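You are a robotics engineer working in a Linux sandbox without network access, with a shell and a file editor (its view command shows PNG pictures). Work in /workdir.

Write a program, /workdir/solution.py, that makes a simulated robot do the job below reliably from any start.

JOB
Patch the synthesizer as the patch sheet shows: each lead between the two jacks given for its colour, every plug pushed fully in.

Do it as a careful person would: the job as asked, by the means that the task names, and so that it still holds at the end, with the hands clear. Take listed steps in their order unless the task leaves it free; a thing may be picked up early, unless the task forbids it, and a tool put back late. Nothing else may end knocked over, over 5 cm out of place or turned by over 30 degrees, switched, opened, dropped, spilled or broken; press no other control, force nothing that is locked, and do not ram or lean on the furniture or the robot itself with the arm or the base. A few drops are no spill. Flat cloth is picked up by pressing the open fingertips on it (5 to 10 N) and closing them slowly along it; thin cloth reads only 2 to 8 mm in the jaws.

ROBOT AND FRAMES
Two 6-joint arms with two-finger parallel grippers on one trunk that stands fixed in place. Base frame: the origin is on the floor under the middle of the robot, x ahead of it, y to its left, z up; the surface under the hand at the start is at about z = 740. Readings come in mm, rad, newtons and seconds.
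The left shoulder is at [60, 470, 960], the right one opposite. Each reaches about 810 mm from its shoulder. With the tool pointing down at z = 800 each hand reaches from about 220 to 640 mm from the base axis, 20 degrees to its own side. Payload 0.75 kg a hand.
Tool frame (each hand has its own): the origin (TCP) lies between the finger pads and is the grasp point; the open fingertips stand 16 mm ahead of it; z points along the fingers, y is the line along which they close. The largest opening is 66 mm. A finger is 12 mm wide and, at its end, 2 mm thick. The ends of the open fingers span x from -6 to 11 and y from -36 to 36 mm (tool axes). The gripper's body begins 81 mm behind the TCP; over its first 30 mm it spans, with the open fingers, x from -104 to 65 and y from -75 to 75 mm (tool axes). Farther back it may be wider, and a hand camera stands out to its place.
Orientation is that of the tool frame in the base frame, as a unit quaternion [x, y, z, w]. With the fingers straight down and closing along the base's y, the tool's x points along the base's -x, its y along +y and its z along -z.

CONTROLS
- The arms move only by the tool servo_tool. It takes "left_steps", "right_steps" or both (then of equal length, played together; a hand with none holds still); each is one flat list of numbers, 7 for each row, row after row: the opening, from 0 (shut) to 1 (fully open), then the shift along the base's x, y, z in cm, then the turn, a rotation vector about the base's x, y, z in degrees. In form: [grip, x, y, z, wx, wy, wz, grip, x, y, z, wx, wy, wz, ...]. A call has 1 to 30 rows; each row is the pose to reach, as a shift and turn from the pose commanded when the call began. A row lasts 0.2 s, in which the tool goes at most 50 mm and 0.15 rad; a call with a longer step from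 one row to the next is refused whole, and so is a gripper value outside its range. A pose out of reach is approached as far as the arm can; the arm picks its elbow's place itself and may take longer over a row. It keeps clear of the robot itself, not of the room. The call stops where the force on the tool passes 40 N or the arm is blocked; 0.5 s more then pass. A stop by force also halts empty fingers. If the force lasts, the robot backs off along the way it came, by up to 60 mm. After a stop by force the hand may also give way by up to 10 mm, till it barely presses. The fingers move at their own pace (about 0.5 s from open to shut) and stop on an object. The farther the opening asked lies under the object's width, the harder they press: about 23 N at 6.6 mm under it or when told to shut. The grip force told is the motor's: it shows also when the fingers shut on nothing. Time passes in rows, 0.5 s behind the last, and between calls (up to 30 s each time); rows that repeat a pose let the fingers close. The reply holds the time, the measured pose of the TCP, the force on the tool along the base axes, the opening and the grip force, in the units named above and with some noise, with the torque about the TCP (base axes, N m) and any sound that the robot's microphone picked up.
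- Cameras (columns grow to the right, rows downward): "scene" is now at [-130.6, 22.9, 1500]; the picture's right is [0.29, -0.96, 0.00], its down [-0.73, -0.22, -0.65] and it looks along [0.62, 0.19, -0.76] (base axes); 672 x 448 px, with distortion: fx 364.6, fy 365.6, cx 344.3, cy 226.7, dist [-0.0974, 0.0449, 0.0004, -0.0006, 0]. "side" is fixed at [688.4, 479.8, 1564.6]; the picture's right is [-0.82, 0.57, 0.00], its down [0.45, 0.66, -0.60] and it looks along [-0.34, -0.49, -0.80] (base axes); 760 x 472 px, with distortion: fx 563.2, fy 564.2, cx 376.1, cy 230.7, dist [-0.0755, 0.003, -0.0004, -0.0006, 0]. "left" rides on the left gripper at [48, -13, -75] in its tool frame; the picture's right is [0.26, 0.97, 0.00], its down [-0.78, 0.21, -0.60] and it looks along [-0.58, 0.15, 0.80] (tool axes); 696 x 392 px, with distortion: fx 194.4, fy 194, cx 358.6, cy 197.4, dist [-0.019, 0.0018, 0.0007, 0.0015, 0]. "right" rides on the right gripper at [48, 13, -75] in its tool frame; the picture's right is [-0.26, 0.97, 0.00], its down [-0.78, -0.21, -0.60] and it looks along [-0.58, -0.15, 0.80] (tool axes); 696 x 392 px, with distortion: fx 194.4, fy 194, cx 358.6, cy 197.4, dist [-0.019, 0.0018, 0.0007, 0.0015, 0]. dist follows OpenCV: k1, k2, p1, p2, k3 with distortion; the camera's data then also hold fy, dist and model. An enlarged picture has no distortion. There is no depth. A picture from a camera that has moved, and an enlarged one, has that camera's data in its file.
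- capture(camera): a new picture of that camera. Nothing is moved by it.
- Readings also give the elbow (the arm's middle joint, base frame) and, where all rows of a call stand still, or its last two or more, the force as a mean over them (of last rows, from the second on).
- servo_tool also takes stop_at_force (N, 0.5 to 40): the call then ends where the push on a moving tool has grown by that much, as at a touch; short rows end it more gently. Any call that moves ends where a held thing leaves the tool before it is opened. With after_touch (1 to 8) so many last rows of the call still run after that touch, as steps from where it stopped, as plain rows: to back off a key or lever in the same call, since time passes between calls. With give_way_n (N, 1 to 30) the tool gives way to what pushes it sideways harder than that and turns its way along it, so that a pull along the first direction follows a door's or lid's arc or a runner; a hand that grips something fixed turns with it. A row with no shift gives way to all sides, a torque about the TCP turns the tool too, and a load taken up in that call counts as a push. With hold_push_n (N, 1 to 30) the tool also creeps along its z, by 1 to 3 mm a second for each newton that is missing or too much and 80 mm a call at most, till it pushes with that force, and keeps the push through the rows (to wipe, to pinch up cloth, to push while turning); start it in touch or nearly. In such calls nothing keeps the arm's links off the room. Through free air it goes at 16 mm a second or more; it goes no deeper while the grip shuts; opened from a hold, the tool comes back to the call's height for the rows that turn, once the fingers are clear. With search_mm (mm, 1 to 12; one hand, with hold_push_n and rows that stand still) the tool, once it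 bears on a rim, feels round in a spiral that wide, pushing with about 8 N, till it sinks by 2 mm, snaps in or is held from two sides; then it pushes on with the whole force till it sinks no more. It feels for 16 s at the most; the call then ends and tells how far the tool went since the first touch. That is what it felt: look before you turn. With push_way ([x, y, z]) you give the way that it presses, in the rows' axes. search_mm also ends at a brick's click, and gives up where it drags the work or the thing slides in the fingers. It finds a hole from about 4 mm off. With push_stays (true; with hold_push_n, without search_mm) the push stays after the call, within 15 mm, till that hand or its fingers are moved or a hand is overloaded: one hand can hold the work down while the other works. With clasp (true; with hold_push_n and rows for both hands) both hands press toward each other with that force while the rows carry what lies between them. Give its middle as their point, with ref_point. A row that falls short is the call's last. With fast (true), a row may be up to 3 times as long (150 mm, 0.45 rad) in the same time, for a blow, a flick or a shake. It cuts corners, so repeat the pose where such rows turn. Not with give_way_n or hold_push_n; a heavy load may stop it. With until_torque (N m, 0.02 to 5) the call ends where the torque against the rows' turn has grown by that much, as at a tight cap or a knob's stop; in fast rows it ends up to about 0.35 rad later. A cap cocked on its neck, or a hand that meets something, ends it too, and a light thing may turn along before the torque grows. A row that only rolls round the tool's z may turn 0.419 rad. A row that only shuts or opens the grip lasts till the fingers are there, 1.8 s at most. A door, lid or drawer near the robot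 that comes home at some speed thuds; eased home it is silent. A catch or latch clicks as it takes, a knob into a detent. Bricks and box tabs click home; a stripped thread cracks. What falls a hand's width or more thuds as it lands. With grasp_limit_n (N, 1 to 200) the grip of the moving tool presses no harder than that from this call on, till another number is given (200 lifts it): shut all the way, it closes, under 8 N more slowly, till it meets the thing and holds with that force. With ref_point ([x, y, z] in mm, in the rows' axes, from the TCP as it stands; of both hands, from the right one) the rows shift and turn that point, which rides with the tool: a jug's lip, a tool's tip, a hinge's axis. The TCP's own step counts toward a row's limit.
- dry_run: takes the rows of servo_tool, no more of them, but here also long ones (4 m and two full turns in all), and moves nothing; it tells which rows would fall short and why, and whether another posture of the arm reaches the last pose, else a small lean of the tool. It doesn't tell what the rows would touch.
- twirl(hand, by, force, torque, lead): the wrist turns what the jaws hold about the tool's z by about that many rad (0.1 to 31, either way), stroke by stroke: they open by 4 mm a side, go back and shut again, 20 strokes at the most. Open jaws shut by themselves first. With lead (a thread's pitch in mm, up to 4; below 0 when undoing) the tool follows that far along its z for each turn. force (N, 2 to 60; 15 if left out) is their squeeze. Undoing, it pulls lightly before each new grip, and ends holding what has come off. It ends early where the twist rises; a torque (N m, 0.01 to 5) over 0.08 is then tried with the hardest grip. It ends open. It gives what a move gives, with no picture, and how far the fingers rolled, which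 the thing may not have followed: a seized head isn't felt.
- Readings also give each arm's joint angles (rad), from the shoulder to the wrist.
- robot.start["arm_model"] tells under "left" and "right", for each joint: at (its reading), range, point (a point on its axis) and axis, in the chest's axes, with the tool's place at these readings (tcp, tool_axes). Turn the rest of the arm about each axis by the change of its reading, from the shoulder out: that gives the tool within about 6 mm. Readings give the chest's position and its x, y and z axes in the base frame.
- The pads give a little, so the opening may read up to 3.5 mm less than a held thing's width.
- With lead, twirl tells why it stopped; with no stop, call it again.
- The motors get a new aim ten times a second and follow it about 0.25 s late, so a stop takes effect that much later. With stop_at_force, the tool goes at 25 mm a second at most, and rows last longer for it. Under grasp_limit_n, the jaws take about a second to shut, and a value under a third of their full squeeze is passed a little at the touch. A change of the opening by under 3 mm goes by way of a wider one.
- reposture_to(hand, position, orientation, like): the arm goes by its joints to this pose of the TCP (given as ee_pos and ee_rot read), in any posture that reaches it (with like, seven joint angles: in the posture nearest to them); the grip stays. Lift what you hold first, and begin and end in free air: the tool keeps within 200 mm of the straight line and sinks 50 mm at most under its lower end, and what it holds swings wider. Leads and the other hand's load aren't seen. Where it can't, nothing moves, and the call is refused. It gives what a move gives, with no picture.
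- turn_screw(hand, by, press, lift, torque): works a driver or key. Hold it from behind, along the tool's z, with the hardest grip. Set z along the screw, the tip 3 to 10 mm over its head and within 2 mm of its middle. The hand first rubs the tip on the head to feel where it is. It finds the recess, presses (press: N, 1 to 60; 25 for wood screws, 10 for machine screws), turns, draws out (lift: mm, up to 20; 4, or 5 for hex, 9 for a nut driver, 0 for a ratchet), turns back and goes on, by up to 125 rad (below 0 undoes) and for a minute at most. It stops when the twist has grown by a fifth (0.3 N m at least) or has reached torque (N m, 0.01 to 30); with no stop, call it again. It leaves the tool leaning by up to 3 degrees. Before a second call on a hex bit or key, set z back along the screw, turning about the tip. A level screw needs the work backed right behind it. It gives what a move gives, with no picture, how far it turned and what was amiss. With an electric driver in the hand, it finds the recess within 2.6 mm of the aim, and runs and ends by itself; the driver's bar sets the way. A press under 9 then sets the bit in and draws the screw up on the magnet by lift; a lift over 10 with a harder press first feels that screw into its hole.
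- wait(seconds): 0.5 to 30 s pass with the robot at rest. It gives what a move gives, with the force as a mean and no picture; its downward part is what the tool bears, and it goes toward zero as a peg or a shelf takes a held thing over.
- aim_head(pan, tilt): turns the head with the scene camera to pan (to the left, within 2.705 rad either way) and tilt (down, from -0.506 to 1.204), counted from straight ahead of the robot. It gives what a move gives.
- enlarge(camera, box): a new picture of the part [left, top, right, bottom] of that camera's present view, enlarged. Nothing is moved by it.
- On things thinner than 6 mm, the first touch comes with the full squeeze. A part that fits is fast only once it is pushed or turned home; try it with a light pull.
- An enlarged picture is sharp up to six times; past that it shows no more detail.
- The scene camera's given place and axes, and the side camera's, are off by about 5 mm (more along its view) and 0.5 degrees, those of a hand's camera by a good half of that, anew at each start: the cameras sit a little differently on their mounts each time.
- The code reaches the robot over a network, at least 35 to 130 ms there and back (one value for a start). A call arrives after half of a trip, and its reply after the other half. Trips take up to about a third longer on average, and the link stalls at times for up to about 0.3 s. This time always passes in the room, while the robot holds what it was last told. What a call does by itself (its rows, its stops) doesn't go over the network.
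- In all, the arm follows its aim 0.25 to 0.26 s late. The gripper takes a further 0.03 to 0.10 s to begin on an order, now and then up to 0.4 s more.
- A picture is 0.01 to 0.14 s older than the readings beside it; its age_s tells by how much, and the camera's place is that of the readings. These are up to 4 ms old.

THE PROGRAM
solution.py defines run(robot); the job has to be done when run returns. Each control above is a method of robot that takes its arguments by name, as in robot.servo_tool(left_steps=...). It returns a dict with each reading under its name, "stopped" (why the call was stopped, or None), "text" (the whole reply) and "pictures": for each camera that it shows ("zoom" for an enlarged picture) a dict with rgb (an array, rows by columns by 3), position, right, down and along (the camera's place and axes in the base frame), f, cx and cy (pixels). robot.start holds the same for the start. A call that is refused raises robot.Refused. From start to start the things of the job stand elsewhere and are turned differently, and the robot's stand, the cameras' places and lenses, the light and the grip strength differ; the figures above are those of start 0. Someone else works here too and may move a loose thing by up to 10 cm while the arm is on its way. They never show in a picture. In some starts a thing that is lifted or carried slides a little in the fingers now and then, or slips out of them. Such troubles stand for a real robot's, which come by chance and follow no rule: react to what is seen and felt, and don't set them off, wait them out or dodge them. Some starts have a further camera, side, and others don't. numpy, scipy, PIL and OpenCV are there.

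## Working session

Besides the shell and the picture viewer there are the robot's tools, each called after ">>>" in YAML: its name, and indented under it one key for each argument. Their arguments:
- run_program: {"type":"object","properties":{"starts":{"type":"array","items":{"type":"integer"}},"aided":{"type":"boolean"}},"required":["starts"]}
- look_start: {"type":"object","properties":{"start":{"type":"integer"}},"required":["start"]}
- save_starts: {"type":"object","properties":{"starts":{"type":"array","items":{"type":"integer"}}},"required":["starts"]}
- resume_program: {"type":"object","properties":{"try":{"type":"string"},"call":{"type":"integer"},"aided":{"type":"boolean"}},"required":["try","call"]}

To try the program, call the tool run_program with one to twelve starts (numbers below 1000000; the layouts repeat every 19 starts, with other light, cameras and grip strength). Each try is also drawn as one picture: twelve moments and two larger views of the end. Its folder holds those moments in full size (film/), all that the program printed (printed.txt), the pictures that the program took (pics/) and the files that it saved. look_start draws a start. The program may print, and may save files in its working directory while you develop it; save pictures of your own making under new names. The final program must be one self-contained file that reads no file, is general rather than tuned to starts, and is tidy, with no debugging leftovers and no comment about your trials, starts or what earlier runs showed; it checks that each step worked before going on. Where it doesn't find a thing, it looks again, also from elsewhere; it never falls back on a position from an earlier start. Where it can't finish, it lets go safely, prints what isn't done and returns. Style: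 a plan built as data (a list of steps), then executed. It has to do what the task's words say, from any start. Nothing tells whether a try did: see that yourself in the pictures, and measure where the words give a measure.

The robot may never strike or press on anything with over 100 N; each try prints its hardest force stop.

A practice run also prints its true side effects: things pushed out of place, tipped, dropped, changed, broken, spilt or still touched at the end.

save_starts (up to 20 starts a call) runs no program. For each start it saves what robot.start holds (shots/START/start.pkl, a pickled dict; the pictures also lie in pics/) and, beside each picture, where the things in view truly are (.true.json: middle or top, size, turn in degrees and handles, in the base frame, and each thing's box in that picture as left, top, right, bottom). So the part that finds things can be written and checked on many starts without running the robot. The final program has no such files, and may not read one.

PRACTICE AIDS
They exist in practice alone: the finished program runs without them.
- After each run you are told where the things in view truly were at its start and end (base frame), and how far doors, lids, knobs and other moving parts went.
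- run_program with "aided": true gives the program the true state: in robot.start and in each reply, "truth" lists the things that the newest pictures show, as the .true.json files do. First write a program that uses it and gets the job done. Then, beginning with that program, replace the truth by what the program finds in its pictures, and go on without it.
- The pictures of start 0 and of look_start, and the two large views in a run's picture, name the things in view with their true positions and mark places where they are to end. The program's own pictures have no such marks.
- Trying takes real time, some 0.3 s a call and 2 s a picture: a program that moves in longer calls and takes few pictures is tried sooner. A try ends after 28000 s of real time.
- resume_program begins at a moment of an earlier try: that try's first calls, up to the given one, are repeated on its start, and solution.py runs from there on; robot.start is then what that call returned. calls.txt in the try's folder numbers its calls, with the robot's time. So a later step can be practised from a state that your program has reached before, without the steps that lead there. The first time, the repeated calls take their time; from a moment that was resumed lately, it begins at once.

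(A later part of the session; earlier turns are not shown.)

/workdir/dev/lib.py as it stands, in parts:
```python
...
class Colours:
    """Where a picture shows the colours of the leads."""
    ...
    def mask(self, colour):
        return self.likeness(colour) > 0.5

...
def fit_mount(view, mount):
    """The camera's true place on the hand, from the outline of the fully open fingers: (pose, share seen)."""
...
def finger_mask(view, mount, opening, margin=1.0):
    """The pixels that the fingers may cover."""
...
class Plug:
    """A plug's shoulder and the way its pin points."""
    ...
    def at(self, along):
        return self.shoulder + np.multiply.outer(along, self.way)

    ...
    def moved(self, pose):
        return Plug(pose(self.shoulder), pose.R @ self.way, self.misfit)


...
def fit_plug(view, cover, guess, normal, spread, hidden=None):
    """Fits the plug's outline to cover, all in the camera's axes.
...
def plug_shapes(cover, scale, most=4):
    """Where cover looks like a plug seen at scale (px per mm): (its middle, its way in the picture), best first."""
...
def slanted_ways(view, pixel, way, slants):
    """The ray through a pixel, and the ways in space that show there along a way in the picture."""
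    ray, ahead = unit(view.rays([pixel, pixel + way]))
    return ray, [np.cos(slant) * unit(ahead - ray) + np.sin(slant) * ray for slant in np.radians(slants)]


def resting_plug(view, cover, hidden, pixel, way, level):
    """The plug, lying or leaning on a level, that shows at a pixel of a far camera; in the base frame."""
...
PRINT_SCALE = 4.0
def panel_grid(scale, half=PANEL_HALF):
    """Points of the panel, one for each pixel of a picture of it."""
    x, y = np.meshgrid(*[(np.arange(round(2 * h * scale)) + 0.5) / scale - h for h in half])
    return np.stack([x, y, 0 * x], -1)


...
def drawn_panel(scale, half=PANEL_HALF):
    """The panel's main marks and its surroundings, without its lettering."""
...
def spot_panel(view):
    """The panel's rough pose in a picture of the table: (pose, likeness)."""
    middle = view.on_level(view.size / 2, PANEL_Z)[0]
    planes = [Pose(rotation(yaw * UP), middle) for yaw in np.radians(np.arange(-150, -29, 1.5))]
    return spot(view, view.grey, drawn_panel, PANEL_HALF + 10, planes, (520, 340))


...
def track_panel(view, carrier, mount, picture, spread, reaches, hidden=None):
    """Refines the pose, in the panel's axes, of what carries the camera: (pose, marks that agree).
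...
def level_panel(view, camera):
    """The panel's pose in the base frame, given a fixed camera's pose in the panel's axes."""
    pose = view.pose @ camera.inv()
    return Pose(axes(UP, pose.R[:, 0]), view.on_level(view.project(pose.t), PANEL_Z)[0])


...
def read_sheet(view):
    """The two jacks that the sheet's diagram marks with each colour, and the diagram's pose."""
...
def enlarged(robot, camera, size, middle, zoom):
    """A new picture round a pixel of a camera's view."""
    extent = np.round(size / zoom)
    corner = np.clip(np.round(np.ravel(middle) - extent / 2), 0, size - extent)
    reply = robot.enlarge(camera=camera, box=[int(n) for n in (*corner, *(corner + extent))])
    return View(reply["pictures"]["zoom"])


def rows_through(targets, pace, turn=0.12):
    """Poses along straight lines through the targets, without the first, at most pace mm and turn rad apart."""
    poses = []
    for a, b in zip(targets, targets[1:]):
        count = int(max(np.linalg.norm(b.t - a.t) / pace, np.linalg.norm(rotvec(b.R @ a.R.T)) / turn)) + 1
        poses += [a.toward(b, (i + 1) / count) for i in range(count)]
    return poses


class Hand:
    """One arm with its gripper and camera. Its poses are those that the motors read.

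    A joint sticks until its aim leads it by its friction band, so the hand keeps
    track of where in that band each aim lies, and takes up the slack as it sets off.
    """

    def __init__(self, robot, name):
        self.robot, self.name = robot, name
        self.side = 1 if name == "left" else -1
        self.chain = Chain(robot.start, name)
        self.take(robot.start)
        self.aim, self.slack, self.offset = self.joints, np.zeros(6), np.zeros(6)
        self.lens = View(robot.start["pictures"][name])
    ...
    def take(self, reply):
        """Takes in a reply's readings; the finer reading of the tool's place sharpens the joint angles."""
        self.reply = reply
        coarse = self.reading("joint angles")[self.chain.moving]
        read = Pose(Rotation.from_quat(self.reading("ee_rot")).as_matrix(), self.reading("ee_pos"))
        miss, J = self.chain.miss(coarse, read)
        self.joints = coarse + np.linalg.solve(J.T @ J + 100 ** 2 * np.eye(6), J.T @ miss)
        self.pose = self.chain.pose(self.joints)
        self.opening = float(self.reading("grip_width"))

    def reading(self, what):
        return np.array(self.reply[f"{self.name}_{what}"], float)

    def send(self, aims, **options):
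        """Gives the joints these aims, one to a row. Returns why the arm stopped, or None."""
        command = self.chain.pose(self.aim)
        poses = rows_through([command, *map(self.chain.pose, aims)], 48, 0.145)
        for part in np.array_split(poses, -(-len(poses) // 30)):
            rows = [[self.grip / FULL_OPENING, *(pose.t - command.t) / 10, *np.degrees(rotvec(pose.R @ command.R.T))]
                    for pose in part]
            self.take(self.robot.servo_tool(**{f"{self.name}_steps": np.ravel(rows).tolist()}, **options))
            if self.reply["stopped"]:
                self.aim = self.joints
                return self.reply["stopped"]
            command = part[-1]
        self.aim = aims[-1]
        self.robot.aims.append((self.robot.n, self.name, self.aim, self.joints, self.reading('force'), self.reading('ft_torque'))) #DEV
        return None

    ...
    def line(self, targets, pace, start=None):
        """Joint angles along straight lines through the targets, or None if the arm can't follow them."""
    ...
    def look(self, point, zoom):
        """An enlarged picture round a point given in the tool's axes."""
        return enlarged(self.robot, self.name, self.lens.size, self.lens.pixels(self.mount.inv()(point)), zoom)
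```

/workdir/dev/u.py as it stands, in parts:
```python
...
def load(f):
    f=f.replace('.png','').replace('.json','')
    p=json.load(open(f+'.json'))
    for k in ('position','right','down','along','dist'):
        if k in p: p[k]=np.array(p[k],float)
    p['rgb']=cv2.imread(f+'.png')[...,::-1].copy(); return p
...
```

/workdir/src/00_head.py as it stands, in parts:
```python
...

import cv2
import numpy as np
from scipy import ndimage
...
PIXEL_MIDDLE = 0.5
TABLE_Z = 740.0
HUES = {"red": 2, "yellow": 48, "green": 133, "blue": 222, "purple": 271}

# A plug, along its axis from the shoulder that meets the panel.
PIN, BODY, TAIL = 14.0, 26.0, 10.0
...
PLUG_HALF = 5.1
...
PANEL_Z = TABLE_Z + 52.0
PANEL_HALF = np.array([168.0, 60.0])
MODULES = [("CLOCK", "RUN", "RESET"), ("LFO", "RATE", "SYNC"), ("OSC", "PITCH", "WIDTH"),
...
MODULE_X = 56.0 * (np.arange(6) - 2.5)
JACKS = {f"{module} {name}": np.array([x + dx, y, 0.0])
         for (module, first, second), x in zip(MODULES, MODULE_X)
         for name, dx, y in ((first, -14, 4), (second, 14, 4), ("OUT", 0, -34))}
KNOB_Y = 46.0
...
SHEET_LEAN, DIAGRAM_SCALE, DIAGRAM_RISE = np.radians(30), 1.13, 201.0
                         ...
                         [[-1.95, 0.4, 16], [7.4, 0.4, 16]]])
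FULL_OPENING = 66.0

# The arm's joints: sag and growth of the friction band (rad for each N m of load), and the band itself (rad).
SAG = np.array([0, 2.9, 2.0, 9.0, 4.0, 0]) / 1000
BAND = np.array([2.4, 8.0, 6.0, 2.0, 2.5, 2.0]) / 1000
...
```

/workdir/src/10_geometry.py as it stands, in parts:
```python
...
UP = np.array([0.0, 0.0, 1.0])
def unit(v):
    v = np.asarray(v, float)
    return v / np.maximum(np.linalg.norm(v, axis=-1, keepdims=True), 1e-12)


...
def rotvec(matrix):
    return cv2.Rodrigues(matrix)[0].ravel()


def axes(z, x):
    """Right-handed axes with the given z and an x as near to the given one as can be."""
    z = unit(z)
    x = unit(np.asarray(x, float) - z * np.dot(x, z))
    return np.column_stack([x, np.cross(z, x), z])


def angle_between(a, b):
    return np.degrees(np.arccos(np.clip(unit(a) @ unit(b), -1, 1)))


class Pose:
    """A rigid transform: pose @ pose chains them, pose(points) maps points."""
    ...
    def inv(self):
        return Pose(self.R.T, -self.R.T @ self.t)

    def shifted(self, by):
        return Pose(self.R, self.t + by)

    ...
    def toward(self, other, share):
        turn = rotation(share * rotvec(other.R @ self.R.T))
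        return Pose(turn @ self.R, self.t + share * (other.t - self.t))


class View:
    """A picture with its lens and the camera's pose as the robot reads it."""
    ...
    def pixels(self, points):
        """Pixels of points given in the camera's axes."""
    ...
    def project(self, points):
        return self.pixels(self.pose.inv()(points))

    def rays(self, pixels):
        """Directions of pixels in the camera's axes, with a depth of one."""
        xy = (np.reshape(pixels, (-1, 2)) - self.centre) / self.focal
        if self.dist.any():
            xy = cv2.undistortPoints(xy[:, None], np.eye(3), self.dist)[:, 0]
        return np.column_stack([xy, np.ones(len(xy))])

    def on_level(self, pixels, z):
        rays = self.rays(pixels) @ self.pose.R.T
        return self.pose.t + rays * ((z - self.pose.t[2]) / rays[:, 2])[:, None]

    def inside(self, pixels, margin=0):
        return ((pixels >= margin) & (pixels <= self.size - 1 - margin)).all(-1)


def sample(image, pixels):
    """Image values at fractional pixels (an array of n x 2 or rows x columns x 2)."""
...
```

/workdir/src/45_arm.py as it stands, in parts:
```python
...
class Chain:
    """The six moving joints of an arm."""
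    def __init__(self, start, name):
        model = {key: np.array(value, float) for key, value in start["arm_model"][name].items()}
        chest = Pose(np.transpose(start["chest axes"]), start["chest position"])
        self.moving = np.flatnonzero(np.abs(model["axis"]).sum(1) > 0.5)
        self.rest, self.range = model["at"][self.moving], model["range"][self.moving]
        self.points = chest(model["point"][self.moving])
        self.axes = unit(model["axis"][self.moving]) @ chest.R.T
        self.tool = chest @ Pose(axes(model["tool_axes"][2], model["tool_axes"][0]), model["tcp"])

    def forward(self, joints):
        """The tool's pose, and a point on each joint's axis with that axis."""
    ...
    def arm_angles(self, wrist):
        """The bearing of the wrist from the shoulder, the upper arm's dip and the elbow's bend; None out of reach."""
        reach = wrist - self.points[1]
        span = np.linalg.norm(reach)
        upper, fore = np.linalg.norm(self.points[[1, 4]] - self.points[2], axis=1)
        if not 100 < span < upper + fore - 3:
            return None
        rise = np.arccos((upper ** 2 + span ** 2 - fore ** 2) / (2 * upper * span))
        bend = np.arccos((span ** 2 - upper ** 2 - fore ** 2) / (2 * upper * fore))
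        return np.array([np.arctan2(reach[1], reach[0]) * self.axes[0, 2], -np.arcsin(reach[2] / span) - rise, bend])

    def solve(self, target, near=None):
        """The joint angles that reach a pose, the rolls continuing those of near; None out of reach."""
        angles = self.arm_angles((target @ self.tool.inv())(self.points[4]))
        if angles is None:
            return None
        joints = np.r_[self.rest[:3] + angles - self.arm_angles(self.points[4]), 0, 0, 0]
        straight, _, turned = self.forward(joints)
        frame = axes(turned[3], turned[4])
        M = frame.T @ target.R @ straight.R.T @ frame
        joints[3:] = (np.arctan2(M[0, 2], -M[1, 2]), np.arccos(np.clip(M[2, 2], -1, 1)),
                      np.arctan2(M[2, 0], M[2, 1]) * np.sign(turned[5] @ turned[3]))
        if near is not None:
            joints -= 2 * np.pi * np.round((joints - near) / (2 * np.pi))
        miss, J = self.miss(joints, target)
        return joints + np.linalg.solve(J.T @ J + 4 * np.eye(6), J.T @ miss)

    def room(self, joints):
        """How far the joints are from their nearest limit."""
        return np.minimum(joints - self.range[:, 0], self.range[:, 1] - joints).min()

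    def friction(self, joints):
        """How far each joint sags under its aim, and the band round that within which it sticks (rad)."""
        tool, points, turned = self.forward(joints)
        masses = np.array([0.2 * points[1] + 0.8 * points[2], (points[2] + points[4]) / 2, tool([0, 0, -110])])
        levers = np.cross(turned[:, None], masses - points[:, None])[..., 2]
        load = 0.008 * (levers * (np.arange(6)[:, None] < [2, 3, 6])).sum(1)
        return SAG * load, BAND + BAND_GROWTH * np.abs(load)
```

```bash
cd /workdir && python3 - <<'E'
import pickle
log=pickle.load(open('runs/015_start0/log.pkl','rb'))
r=log[42][3]; print({k:v for k,v in r.items() if k not in('truth','text') and not k.startswith(('left','right'))})
p='src/00_head.py'; s=open(p).read()
s=s.replace("import cv2\n","from collections import namedtuple\nfrom itertools import product\n\nimport cv2\n")
s=s.replace("""FULL_OPENING = 66.0
""","""FULL_OPENING, LOOK_OPENING, PICK_OPENING, RELEASE_OPENING = 66.0, 44.0, 22.0, 18.0
HELD_OPENING, HELD_SLACK = 9.8, 1.6

# Sections of one finger (z, x from and to, y from and to) and the hand's blocks (x, y and z, each from and to).
FINGER_SECTIONS = np.array([[-77, -26, 27, 6.5, 26], [-44, -22, 26, 6, 26], [-30, -18, 17, 4.6, 21.7],
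                            [16, -2, 7.4, 0.3, 2.5]])
HAND_BLOCKS = [((-26, 22), (-75, 75), (-113, -77)), ((45, 65), (-24, 24), (-95, -75)),
               ((-104, -62), (-22, 22), (-148, -95)), ((-118, -104), (-22, 22), (-148, -115)),
               ((-35, 35), (-35, 35), (-230, -113))]
""")
s+="""STIFFNESS = np.array([150.0, 265.0, 265.0, 150.0, 150.0, 40.0])


class Setback(Exception):
    \"\"\"A step did not work; the scene has to be looked at anew.\"\"\"
"""
s=s.replace("and the band itself (rad).","the band itself (rad)\n# and their stiffness (N m for each rad).")
open(p,'w').write(s)

p='src/45_arm.py'; s=open(p).read()
s=s.replace("""        self.tool = chest @ Pose(axes(model["tool_axes"][2], model["tool_axes"][0]), model["tcp"])
""","""        self.tool = chest @ Pose(axes(model["tool_axes"][2], model["tool_axes"][0]), model["tcp"])
        self.links = np.linalg.norm(self.points[[1, 4]] - self.points[2], axis=1)
""")
s=s.replace("upper, fore = np.linalg.norm(self.points[[1, 4]] - self.points[2], axis=1)\n        if","upper, fore = self.links\n        if")
s=s.replace("""    def solve(self""","""    def wrist(self, pose):
        return (pose @ self.tool.inv())(self.points[4])

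    def solve(self""").replace("self.arm_angles((target @ self.tool.inv())(self.points[4]))","self.arm_angles(self.wrist(target))")
s=s.replace("""    def friction(self""","""    def ease(self, pose):
        \"\"\"How freely the arm moves at a pose: 1 leaves just enough for corrections, 0 is out of reach.\"\"\"
        joints = self.solve(pose)
        if joints is None:
            return 0.0
        spare = self.links.sum() - np.linalg.norm(self.wrist(pose) - self.points[1])
        return max(min(self.room(joints) / 0.15, (joints[4] - 0.1) / 0.12, spare / 22), 0.0)

    def strain(self, joints, point, force):
        \"\"\"By how much the aims must lead the joints for a point of the tool to push with a force.\"\"\"
        tool, points, turned = self.forward(joints)
        return np.cross(turned, tool(point) - points) @ force / 1000 / STIFFNESS

    def friction(self""")
open(p,'w').write(s)
E
cat > src/50_hand.py <<'E'
# ---------------------------------------------------------------- the hands

def enlarged(robot, camera, size, middle, zoom):
    """A new picture round a pixel of a camera's view."""
    extent = np.round(size / zoom)
    corner = np.clip(np.round(np.ravel(middle) - extent / 2), 0, size - extent)
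    reply = robot.enlarge(camera=camera, box=[int(n) for n in (*corner, *(corner + extent))])
    return View(reply["pictures"]["zoom"])


def row_count(a, b, pace, turn):
    return int(max(np.linalg.norm(b.t - a.t) / pace, np.linalg.norm(rotvec(b.R @ a.R.T)) / turn)) + 1


def rows_through(targets, pace, turn=0.12):
    """Poses along straight lines through the targets, without the first, at most pace mm and turn rad apart."""
    poses = []
    for a, b in zip(targets, targets[1:]):
        count = row_count(a, b, pace, turn)
        poses += [a.toward(b, (i + 1) / count) for i in range(count)]
    return poses


class Hand:
    """One arm with its gripper and camera. Its poses are those that the motors read.

    A joint sticks until its aim leads it by its friction band, so the hand keeps
    track of where in that band each aim lies, and takes up the slack as it sets off.
    """

    def __init__(self, robot, name):
        self.robot, self.name = robot, name
        self.chain = Chain(robot.start, name)
        self.take(robot.start)
        self.aim, self.slack, self.offset = self.joints, np.zeros(6), np.zeros(6)
        self.aim_known = False
        self.heard = ""
        self.lens = View(robot.start["pictures"][name])
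        self.read_mount = self.pose.inv() @ self.lens.pose
        self.mount, self.mount_seen = fit_mount(self.lens, self.read_mount)
        self.grip = FULL_OPENING
        self.rest = Pose(axes(-UP, [-1, 0, 0]), [300, 420 if name == "left" else -420, TABLE_Z + 260])

    def take(self, reply):
        """Takes in a reply's readings; the finer reading of the tool's place sharpens the joint angles."""
        self.reply = reply
        coarse = self.reading("joint angles")[self.chain.moving]
        read = Pose(Rotation.from_quat(self.reading("ee_rot")).as_matrix(), self.reading("ee_pos"))
        miss, J = self.chain.miss(coarse, read)
        self.joints = coarse + np.linalg.solve(J.T @ J + 100 ** 2 * np.eye(6), J.T @ miss)
        self.pose = self.chain.pose(self.joints)
        self.opening = float(self.reading("grip_width"))
        self.force = self.reading("force")

    def reading(self, what):
        return np.array(self.reply[f"{self.name}_{what}"], float)

    def send(self, aims):
        """Gives the joints these aims, one to a row."""
        command = self.chain.pose(self.aim)
        poses = rows_through([command, *map(self.chain.pose, aims)], 48, 0.145)
        for part in np.array_split(poses, -(-len(poses) // 30)):
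            rows = [[self.grip / FULL_OPENING, *(pose.t - command.t) / 10, *np.degrees(rotvec(pose.R @ command.R.T))]
                    for pose in part]
            self.take(self.robot.servo_tool(**{f"{self.name}_steps": np.ravel(rows).tolist()}))
            self.heard += "".join(line for line in self.reply["text"].splitlines() if line.startswith("heard"))
            if self.reply["stopped"]:
                self.aim, self.aim_known = self.joints, False
                raise Setback(f"the {self.name} hand stopped: {self.reply['stopped']}")
            command = part[-1]
        self.aim = aims[-1]
        self.robot.aims.append((self.robot.n, self.name, self.aim, self.joints, self.force, self.reading('ft_torque'))) #DEV

    def follow(self, path, strain=None):
        """Goes through joint angles: in free air, or against something with this strain in the joints."""
        start, aims = self.joints, []
        for before, joints in zip([start, *path], path):
            step = joints - before
            self.slack = self.slack + 0.8 * np.minimum(np.abs(step) / 0.002, 1) ** 2 * (np.sign(step) - self.slack)
            self.offset = self.offset * np.exp(-np.abs(step).max())
            sag, band = self.chain.friction(joints)
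            aims.append(joints + sag + band * self.slack + self.offset + (0 if strain is None else strain))
        self.send(aims + aims[-1:])
        if strain is None:
            lead = self.aim - self.joints - sag
            slid = (self.joints - start) * np.sign(step) > 0.1 * band + 0.0005
            self.slack = np.where(slid, np.sign(step), np.clip((lead - self.offset) / band, -1, 1))
            self.offset = np.clip(self.offset + 0.6 * (lead - band * self.slack - self.offset), -0.012, 0.012)

    def joints_at(self, pose, near=None):
        joints = self.chain.solve(pose, near)
        if joints is None or self.chain.room(joints) < 0:
            raise Setback(f"the {self.name} hand can't reach")
        return joints

    def move(self, *targets, pace=4.0, strain=None):
        """Goes in straight lines."""
        path = [self.joints]
        for pose in rows_through([self.pose, *targets], pace):
            path.append(self.joints_at(pose, path[-1]))
        self.follow(path[1:], strain)

    def travel(self, *targets, pace=35.0):
        """Goes by its joints, which is sure to stay within their limits."""
        path, before = [self.joints], self.pose
        for target in targets:
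            joints = self.joints_at(target)
            count = max(row_count(before, target, pace, 0.12), int(np.abs(joints - path[-1]).max() / 0.2))
            path += list(np.linspace(path[-1], joints, count + 1)[1:])
            before = target
        self.follow(path[1:])

    def press(self, target, point, force):
        """Goes to a pose, pushing with a force at a point of the tool."""
        self.move(target, strain=self.chain.strain(self.joints, point, force))

    def set_grip(self, grip):
        self.grip = grip
        self.send([self.aim] * 3)

    def holds_plug(self):
        return abs(self.opening - HELD_OPENING) < HELD_SLACK

    def raised(self, pose, z):
        """The pose at a height, drawn in toward the shoulder as far as the arm needs."""
        pose = pose.shifted(max(z - pose.t[2], 0) * UP)
        inward = unit((self.chain.points[1] - self.chain.wrist(pose)) * [1, 1, 0])
        poses = [pose.shifted(by * inward) for by in range(0, 120, 20)]
        return max(poses, key=lambda pose: min(self.chain.ease(pose), 0.5))

    def park(self):
        """Goes up and aside, out of the scene camera's view."""
        if np.linalg.norm(self.pose.t - self.rest.t) > 30:
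            self.travel(self.raised(self.pose, TABLE_Z + 190), self.rest, pace=45)
        if not self.aim_known:
            like = np.zeros(7)
            like[self.chain.moving] = self.aim = self.joints_at(self.rest)
            self.take(self.robot.reposture_to(hand=self.name, position=self.rest.t.tolist(), like=like.tolist(),
                                              orientation=Rotation.from_matrix(self.rest.R).as_quat().tolist()))
            self.offset, self.aim_known = np.zeros(6), True

    def look(self, point, zoom):
        """An enlarged picture round a point given in the tool's axes."""
        return enlarged(self.robot, self.name, self.lens.size, self.lens.pixels(self.mount.inv()(point)), zoom)


class Sight:
    """What a hand's camera shows of a lead; plugs are given in the tool's axes."""

    def __init__(self, hand, colour, point, zoom):
        self.mount, self.view = hand.mount, hand.look(point, zoom)
        self.colours = Colours(self.view.rgb)
        self.cover = self.colours.cover(colour)
        self.fingers = finger_mask(self.view, hand.mount, hand.opening, 0.4)
        self.hidden = self.fingers | self.colours.leads(but=colour)

    def fit(self, guess, spread):
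        guess = guess.moved(self.mount.inv())
        return fit_plug(self.view, self.cover, guess, guess.middle, spread, self.hidden).moved(self.mount)

    def search(self, guess, doubt):
        """The plug that shows within doubt (mm) of a guess, or None."""
        expected = guess.moved(self.mount.inv())
        plugs = []
        for pixel, way in plug_shapes(self.cover, self.view.focal[0] / expected.middle[2], 3):
            for sense in (1, -1):
                ray, ways = slanted_ways(self.view, pixel, sense * way, (-30, 0, 30))
                middle = ray * np.linalg.norm(expected.middle)
                if np.linalg.norm(middle - expected.middle) < doubt + 10:
                    plugs += [self.fit(Plug(middle + w * BODY / 2, w).moved(self.mount), [doubt / 2, 8, 8, 15, 12])
                              for w in ways if w @ expected.way > 0.3]
        log('   search', [(round(p.misfit, 2), int(angle_between(p.way, guess.way)), int(np.linalg.norm(p.middle - guess.middle))) for p in plugs]) #DEV
        return min((plug for plug in plugs if plug.misfit < 0.7), default=None,
                   key=lambda plug: plug.misfit + angle_between(plug.way, guess.way) / 300
                   + np.linalg.norm(plug.middle - guess.middle) / (5 * doubt))

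    def plug(self, guess):
        """The plug that is expected close to a guess, or None."""
        plug = self.fit(guess, [4, 4, 4, 6, 6])
        if plug.misfit < 0.35:
            return plug
        plugs = [found for found in (plug, self.search(guess, 20)) if found and found.misfit < 0.7]
        return min(plugs, key=lambda found: found.misfit, default=None)
E
cat > src/55_bench.py <<'E'
# ---------------------------------------------------------------- the bench, as the cameras show it

Loose = namedtuple("Loose", "plug crowding")


class Eye:
    """A camera that stands still for now."""

    def __init__(self, robot, camera):
        self.robot, self.camera = robot, camera
        self.view = View(robot.capture(camera=camera)["pictures"][camera])

    def look(self, point, width):
        """A picture round a point, about this wide there."""
        zoom = self.view.size[0] / self.view.scale_at(point) / width
        return enlarged(self.robot, self.camera, self.view.size, self.view.project(point), np.clip(zoom, 1.2, 6))


def hand_points(opening):
    """Points on the hand's surface, and how far each lies from the fingertips."""
    def span(a, b):
        return np.linspace(a, b, int(abs(b - a) / 14) + 2)

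    points = []
    for z in np.r_[16:-30:-6, -30:-77:-12]:
        x0, x1, y0, y1 = (np.interp(z, FINGER_SECTIONS[:, 0], column) for column in FINGER_SECTIONS.T[1:])
        points += [(x, side * (y + opening / 2), z) for x, y, side in product(span(x0, x1), (y0, y1), (1, -1))]
    for block in HAND_BLOCKS:
        points += product(*(span(*ends) for ends in block))
    points = np.array(points)
    return points, np.hypot(points[:, 0], points[:, 2] - 16)


HAND_POINTS = {opening: hand_points(opening) for opening in (PICK_OPENING, RELEASE_OPENING)}


def gap_to_posts(points, posts):
    """Each point's distance from the nearest upright block, given as x, y, half its width and depth, and its top."""
    posts = np.array(posts, float)[:, None]
    beyond = np.concatenate([np.abs(points[:, :2] - posts[..., :2]) - posts[..., 2:4],
                             points[:, 2:] - posts[..., 4:]], -1)
    return (np.linalg.norm(np.maximum(beyond, 0), axis=-1) + np.minimum(beyond.max(-1), 0)).min(0)


class Bench:
    """Where the synthesizer, the sheet and the leads are, and which jacks hold a plug."""

    def __init__(self, robot):
        self.robot = robot
        self.panel = self.picture = self.diagram = self.head = None
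        self.overview = self.leads = None
        self.seated = {}

    def turn_head(self, pan):
        self.robot.aim_head(pan=pan, tilt=0.9)
        self.head = Eye(self.robot, "scene")

    def find_panel(self):
        """Finds the panel anew; the first time, it keeps a picture of it to know it by."""
        for pan in (0.0, 0.4, -0.4):
            self.turn_head(pan)
            self.panel, likeness = spot_panel(self.head.look(TABLE_MIDDLE + [0, 500 * pan, 0], 1000))
            if likeness > 0.4 and self.view_panel():
                return
        raise Setback("the synthesizer is not in view")

    def view_panel(self):
        """Updates the panel's pose. Returns a picture whose pose is in the panel's axes, or None if it is gone."""
        view = self.head.look(self.panel.t, 440)
        camera = self.panel.inv() @ view.pose
        picture = drawn_panel(PRINT_SCALE) if self.picture is None else self.picture
        change, agree = track_panel(view, Pose(), camera, picture, np.array([5, 5, 8, 0.5, 0.5, 2]), (12, 4, 3),
                                    Colours(view.rgb).leads(margin=2))
        log('  panel agree', agree, change.t) #DEV
        if agree < 12:
            return None
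        self.panel = level_panel(view, change @ camera)
        view.pose = change @ camera
        if self.picture is None:
            grid = view.project(panel_grid(PRINT_SCALE)).astype(np.float32)
            self.picture = cv2.remap(view.grey, grid, None, cv2.INTER_CUBIC)
        return view

    def read_patch(self):
        patch = {}
        for aside, width in ((0, 700), (-150, 700), (150, 700), (0, 1000)):
            found, diagram = read_sheet(self.head.look(self.panel([aside, 220, 90]), width))
            if len(found) > len(patch):
                patch, self.diagram = found, diagram
            if len(patch) == len(HUES):
                break
        return patch

    def seat_height(self, view, colours, jack):
        """How far the plug in a jack stands out above its seat, or None if it isn't there."""
        colour = self.seated[jack]
        home = Plug(JACKS[jack], -UP)
        hidden = colours.leads(but=colour)
        spine = view.project(home.at(np.linspace(-BODY, -8, 10)))
        if sample((colours.mask(colour) | hidden).astype(np.float32), spine).mean() < 0.6:
            return None
        to_camera = view.pose.inv()
        plug = fit_plug(view, colours.cover(colour), home.moved(to_camera), to_camera.R[:, 1],
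                        [0.02, 0.5, 4, 1, 0.1], hidden).moved(view.pose)
        log('  seat', jack, plug.shoulder - JACKS[jack], round(plug.misfit, 2)) #DEV
        return plug.shoulder[2] if plug.misfit < 0.6 else 0.0

    def level_under(self, view, pixel):
        """The heights of what may carry a thing that shows at a pixel."""
        x, y, _ = self.panel.inv()(view.on_level(pixel, PANEL_Z + PLUG_HALF)[0])
        gap = max(abs(x) - SYNTH_HALF[0], abs(y) - SYNTH_HALF[1])
        return [PANEL_Z] * int(gap < 5) + [TABLE_Z] * int(gap > -15)

    def loose_plugs(self, eye, colour, worst):
        """The plugs of a colour that a camera shows outside the jacks."""
        wide = eye.look(TABLE_MIDDLE, 1150)
        colours = Colours(wide.rgb)
        if eye is self.head:
            self.overview, self.leads = wide, colours.leads().astype(np.float32)
        cover = colours.cover(colour)
        sheets = self.diagram([[-230, 25 - DIAGRAM_RISE, 0], [230, 25 - DIAGRAM_RISE, 0], [230, 100, 0], [-230, 100, 0]])
        cv2.fillConvexPoly(cover, np.clip(wide.project(sheets), -9999, 9999).astype(np.int32), 0)
        broad = int(24 * wide.scale_at(TABLE_MIDDLE))
        cover[cv2.dilate(cv2.blur(cover, (broad, broad)), np.ones((broad + 3,) * 2)) > 0.85] = 0
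        standing = [Plug(self.panel(JACKS[jack]), -UP) for jack in self.seated if self.seated[jack] == colour]

        found, views = [], []
        for pixel, _ in plug_shapes(cover, wide.scale_at(TABLE_MIDDLE), 10):
            place = wide.on_level(pixel, TABLE_Z + 15)[0]
            if (len(found) + len(standing) == 2 or len(views) == 4 or place[0] > self.diagram.t[0] - 60
                    or any(view.inside(view.project(place), 70) for view in views)):
                continue
            view = eye.look(place, 290)
            views.append(view)
            found += self.plugs_in(view, colour, standing + [loose.plug for loose in found], worst)
        return sorted(found, key=lambda loose: loose.plug.misfit)[:2 - len(standing)]

    def plugs_in(self, view, colour, known, worst):
        """The resting plugs of a colour in a close picture, other than the known ones."""
        colours = Colours(view.rgb)
        cover, hidden = colours.cover(colour), colours.leads(but=colour)
        leads = colours.leads(margin=0).astype(np.float32)
        scale = view.scale_at(view.on_level(view.size / 2, TABLE_Z + 15)[0])
        flanks = np.array(list(product([0], [-16, -13, -10, -7.5, 7.5, 10, 13, 16], range(-22, -6, 2))))
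        found = []

        def is_new(pixel):
            return all(np.linalg.norm(view.project(plug.middle) - pixel) > 8 * scale
                       for plug in known + [loose.plug for loose in found])

        for pixel, way in plug_shapes(cover, scale):
            if is_new(pixel) and view.inside(pixel, 20 * scale):
                plug = min((resting_plug(view, cover, hidden, pixel, way, level)
                            for level in self.level_under(view, pixel)), key=lambda plug: plug.misfit)
                log('  cand', plug.at(-11), describe(plug), round(plug.misfit, 2)) if plug.misfit < 0.9 else None #DEV
                if plug.misfit < worst and plug.way[2] < 0.25 and is_new(view.project(plug.middle)):
                    frame = Pose(axes(plug.way, view.pose.t - plug.middle), plug.shoulder)
                    found.append(Loose(plug, sample(leads, view.project(frame(flanks))).mean()))
        return found

    def litter(self, place, radius):
        """The share of the table round a place that leads cover."""
        points = panel_grid(0.5, (radius, radius)) + [*place[:2], TABLE_Z + 3]
        return sample(self.leads, self.overview.project(points)).mean()

    def clearance(self, pose, opening):
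        """How much room the hand has at a pose, beyond what its errors need."""
        points, spans = HAND_POINTS[opening]
        points = pose(points)
        posts = [(0, 0, *SYNTH_HALF, 0)] + [(x, KNOB_Y, 9, 9, 16) for x in MODULE_X]
        posts += [(*JACKS[jack][:2], PLUG_HALF, PLUG_HALF, BODY + TAIL) for jack in self.seated]
        back = max(self.panel.t[0], pose.t[0]) + 40
        gaps = np.min([gap_to_posts(self.panel.inv()(points), posts), gap_to_posts(points, ROBOT_POSTS),
                       points[:, 2] - TABLE_Z - 30 * ((spans > 80) & (np.abs(points[:, 1]) > 350)),
                       (points - [back, 0, TABLE_Z]) @ [-np.cos(SHEET_LEAN), 0, np.sin(SHEET_LEAN)]], axis=0)
        return ((gaps - np.interp(spans, [8, 50, 200], [-2.3, 4, 17])) / (0.2 + spans / 150)).min()
E
python3 - <<'E'
p='/workdir/src/00_head.py'; s=open(p).read()
s=s.replace("TABLE_Z = 740.0\n","TABLE_Z = 740.0\nTABLE_MIDDLE = np.array([420.0, 0.0, TABLE_Z])\n")
s=s.replace("PANEL_HALF = np.array([168.0, 60.0])","PANEL_HALF, SYNTH_HALF = np.array([168.0, 60.0]), (182.0, 63.0)")
s=s.replace("# The arm's joints","""# The robot's own stand and shoulders, as upright blocks: x, y, half their width and depth, and their top.
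ROBOT_POSTS = [(0, 0, 180, 600, 834), (60, 470, 105, 105, 1020), (60, -470, 105, 105, 1020)]

# The arm's joints""")
open(p,'w').write(s)
p='/workdir/src/10_geometry.py'; s=open(p).read()
s=s.replace("""    def rays(self""","""    def scale_at(self, point):
        \"\"\"Pixels for each mm.\"\"\"
        return self.focal[0] / max(self.pose.inv()(point)[2], 50.0)

    def rays(self""")
open(p,'w').write(s)
E
```

```text
{'stopped': None, 'time': 44.6, 'chest position': [-0.1, -0.0, 960.0], 'chest axes': [[1.0, 0.0, 0.0001], [0.0, 1.0, 0.0], [-0.0001, 0.0, 1.0]], 'head pan, tilt': [0.002, 0.899], 'heard': 'snap', 'stops so far': '1, the hardest at 43 N'}
```

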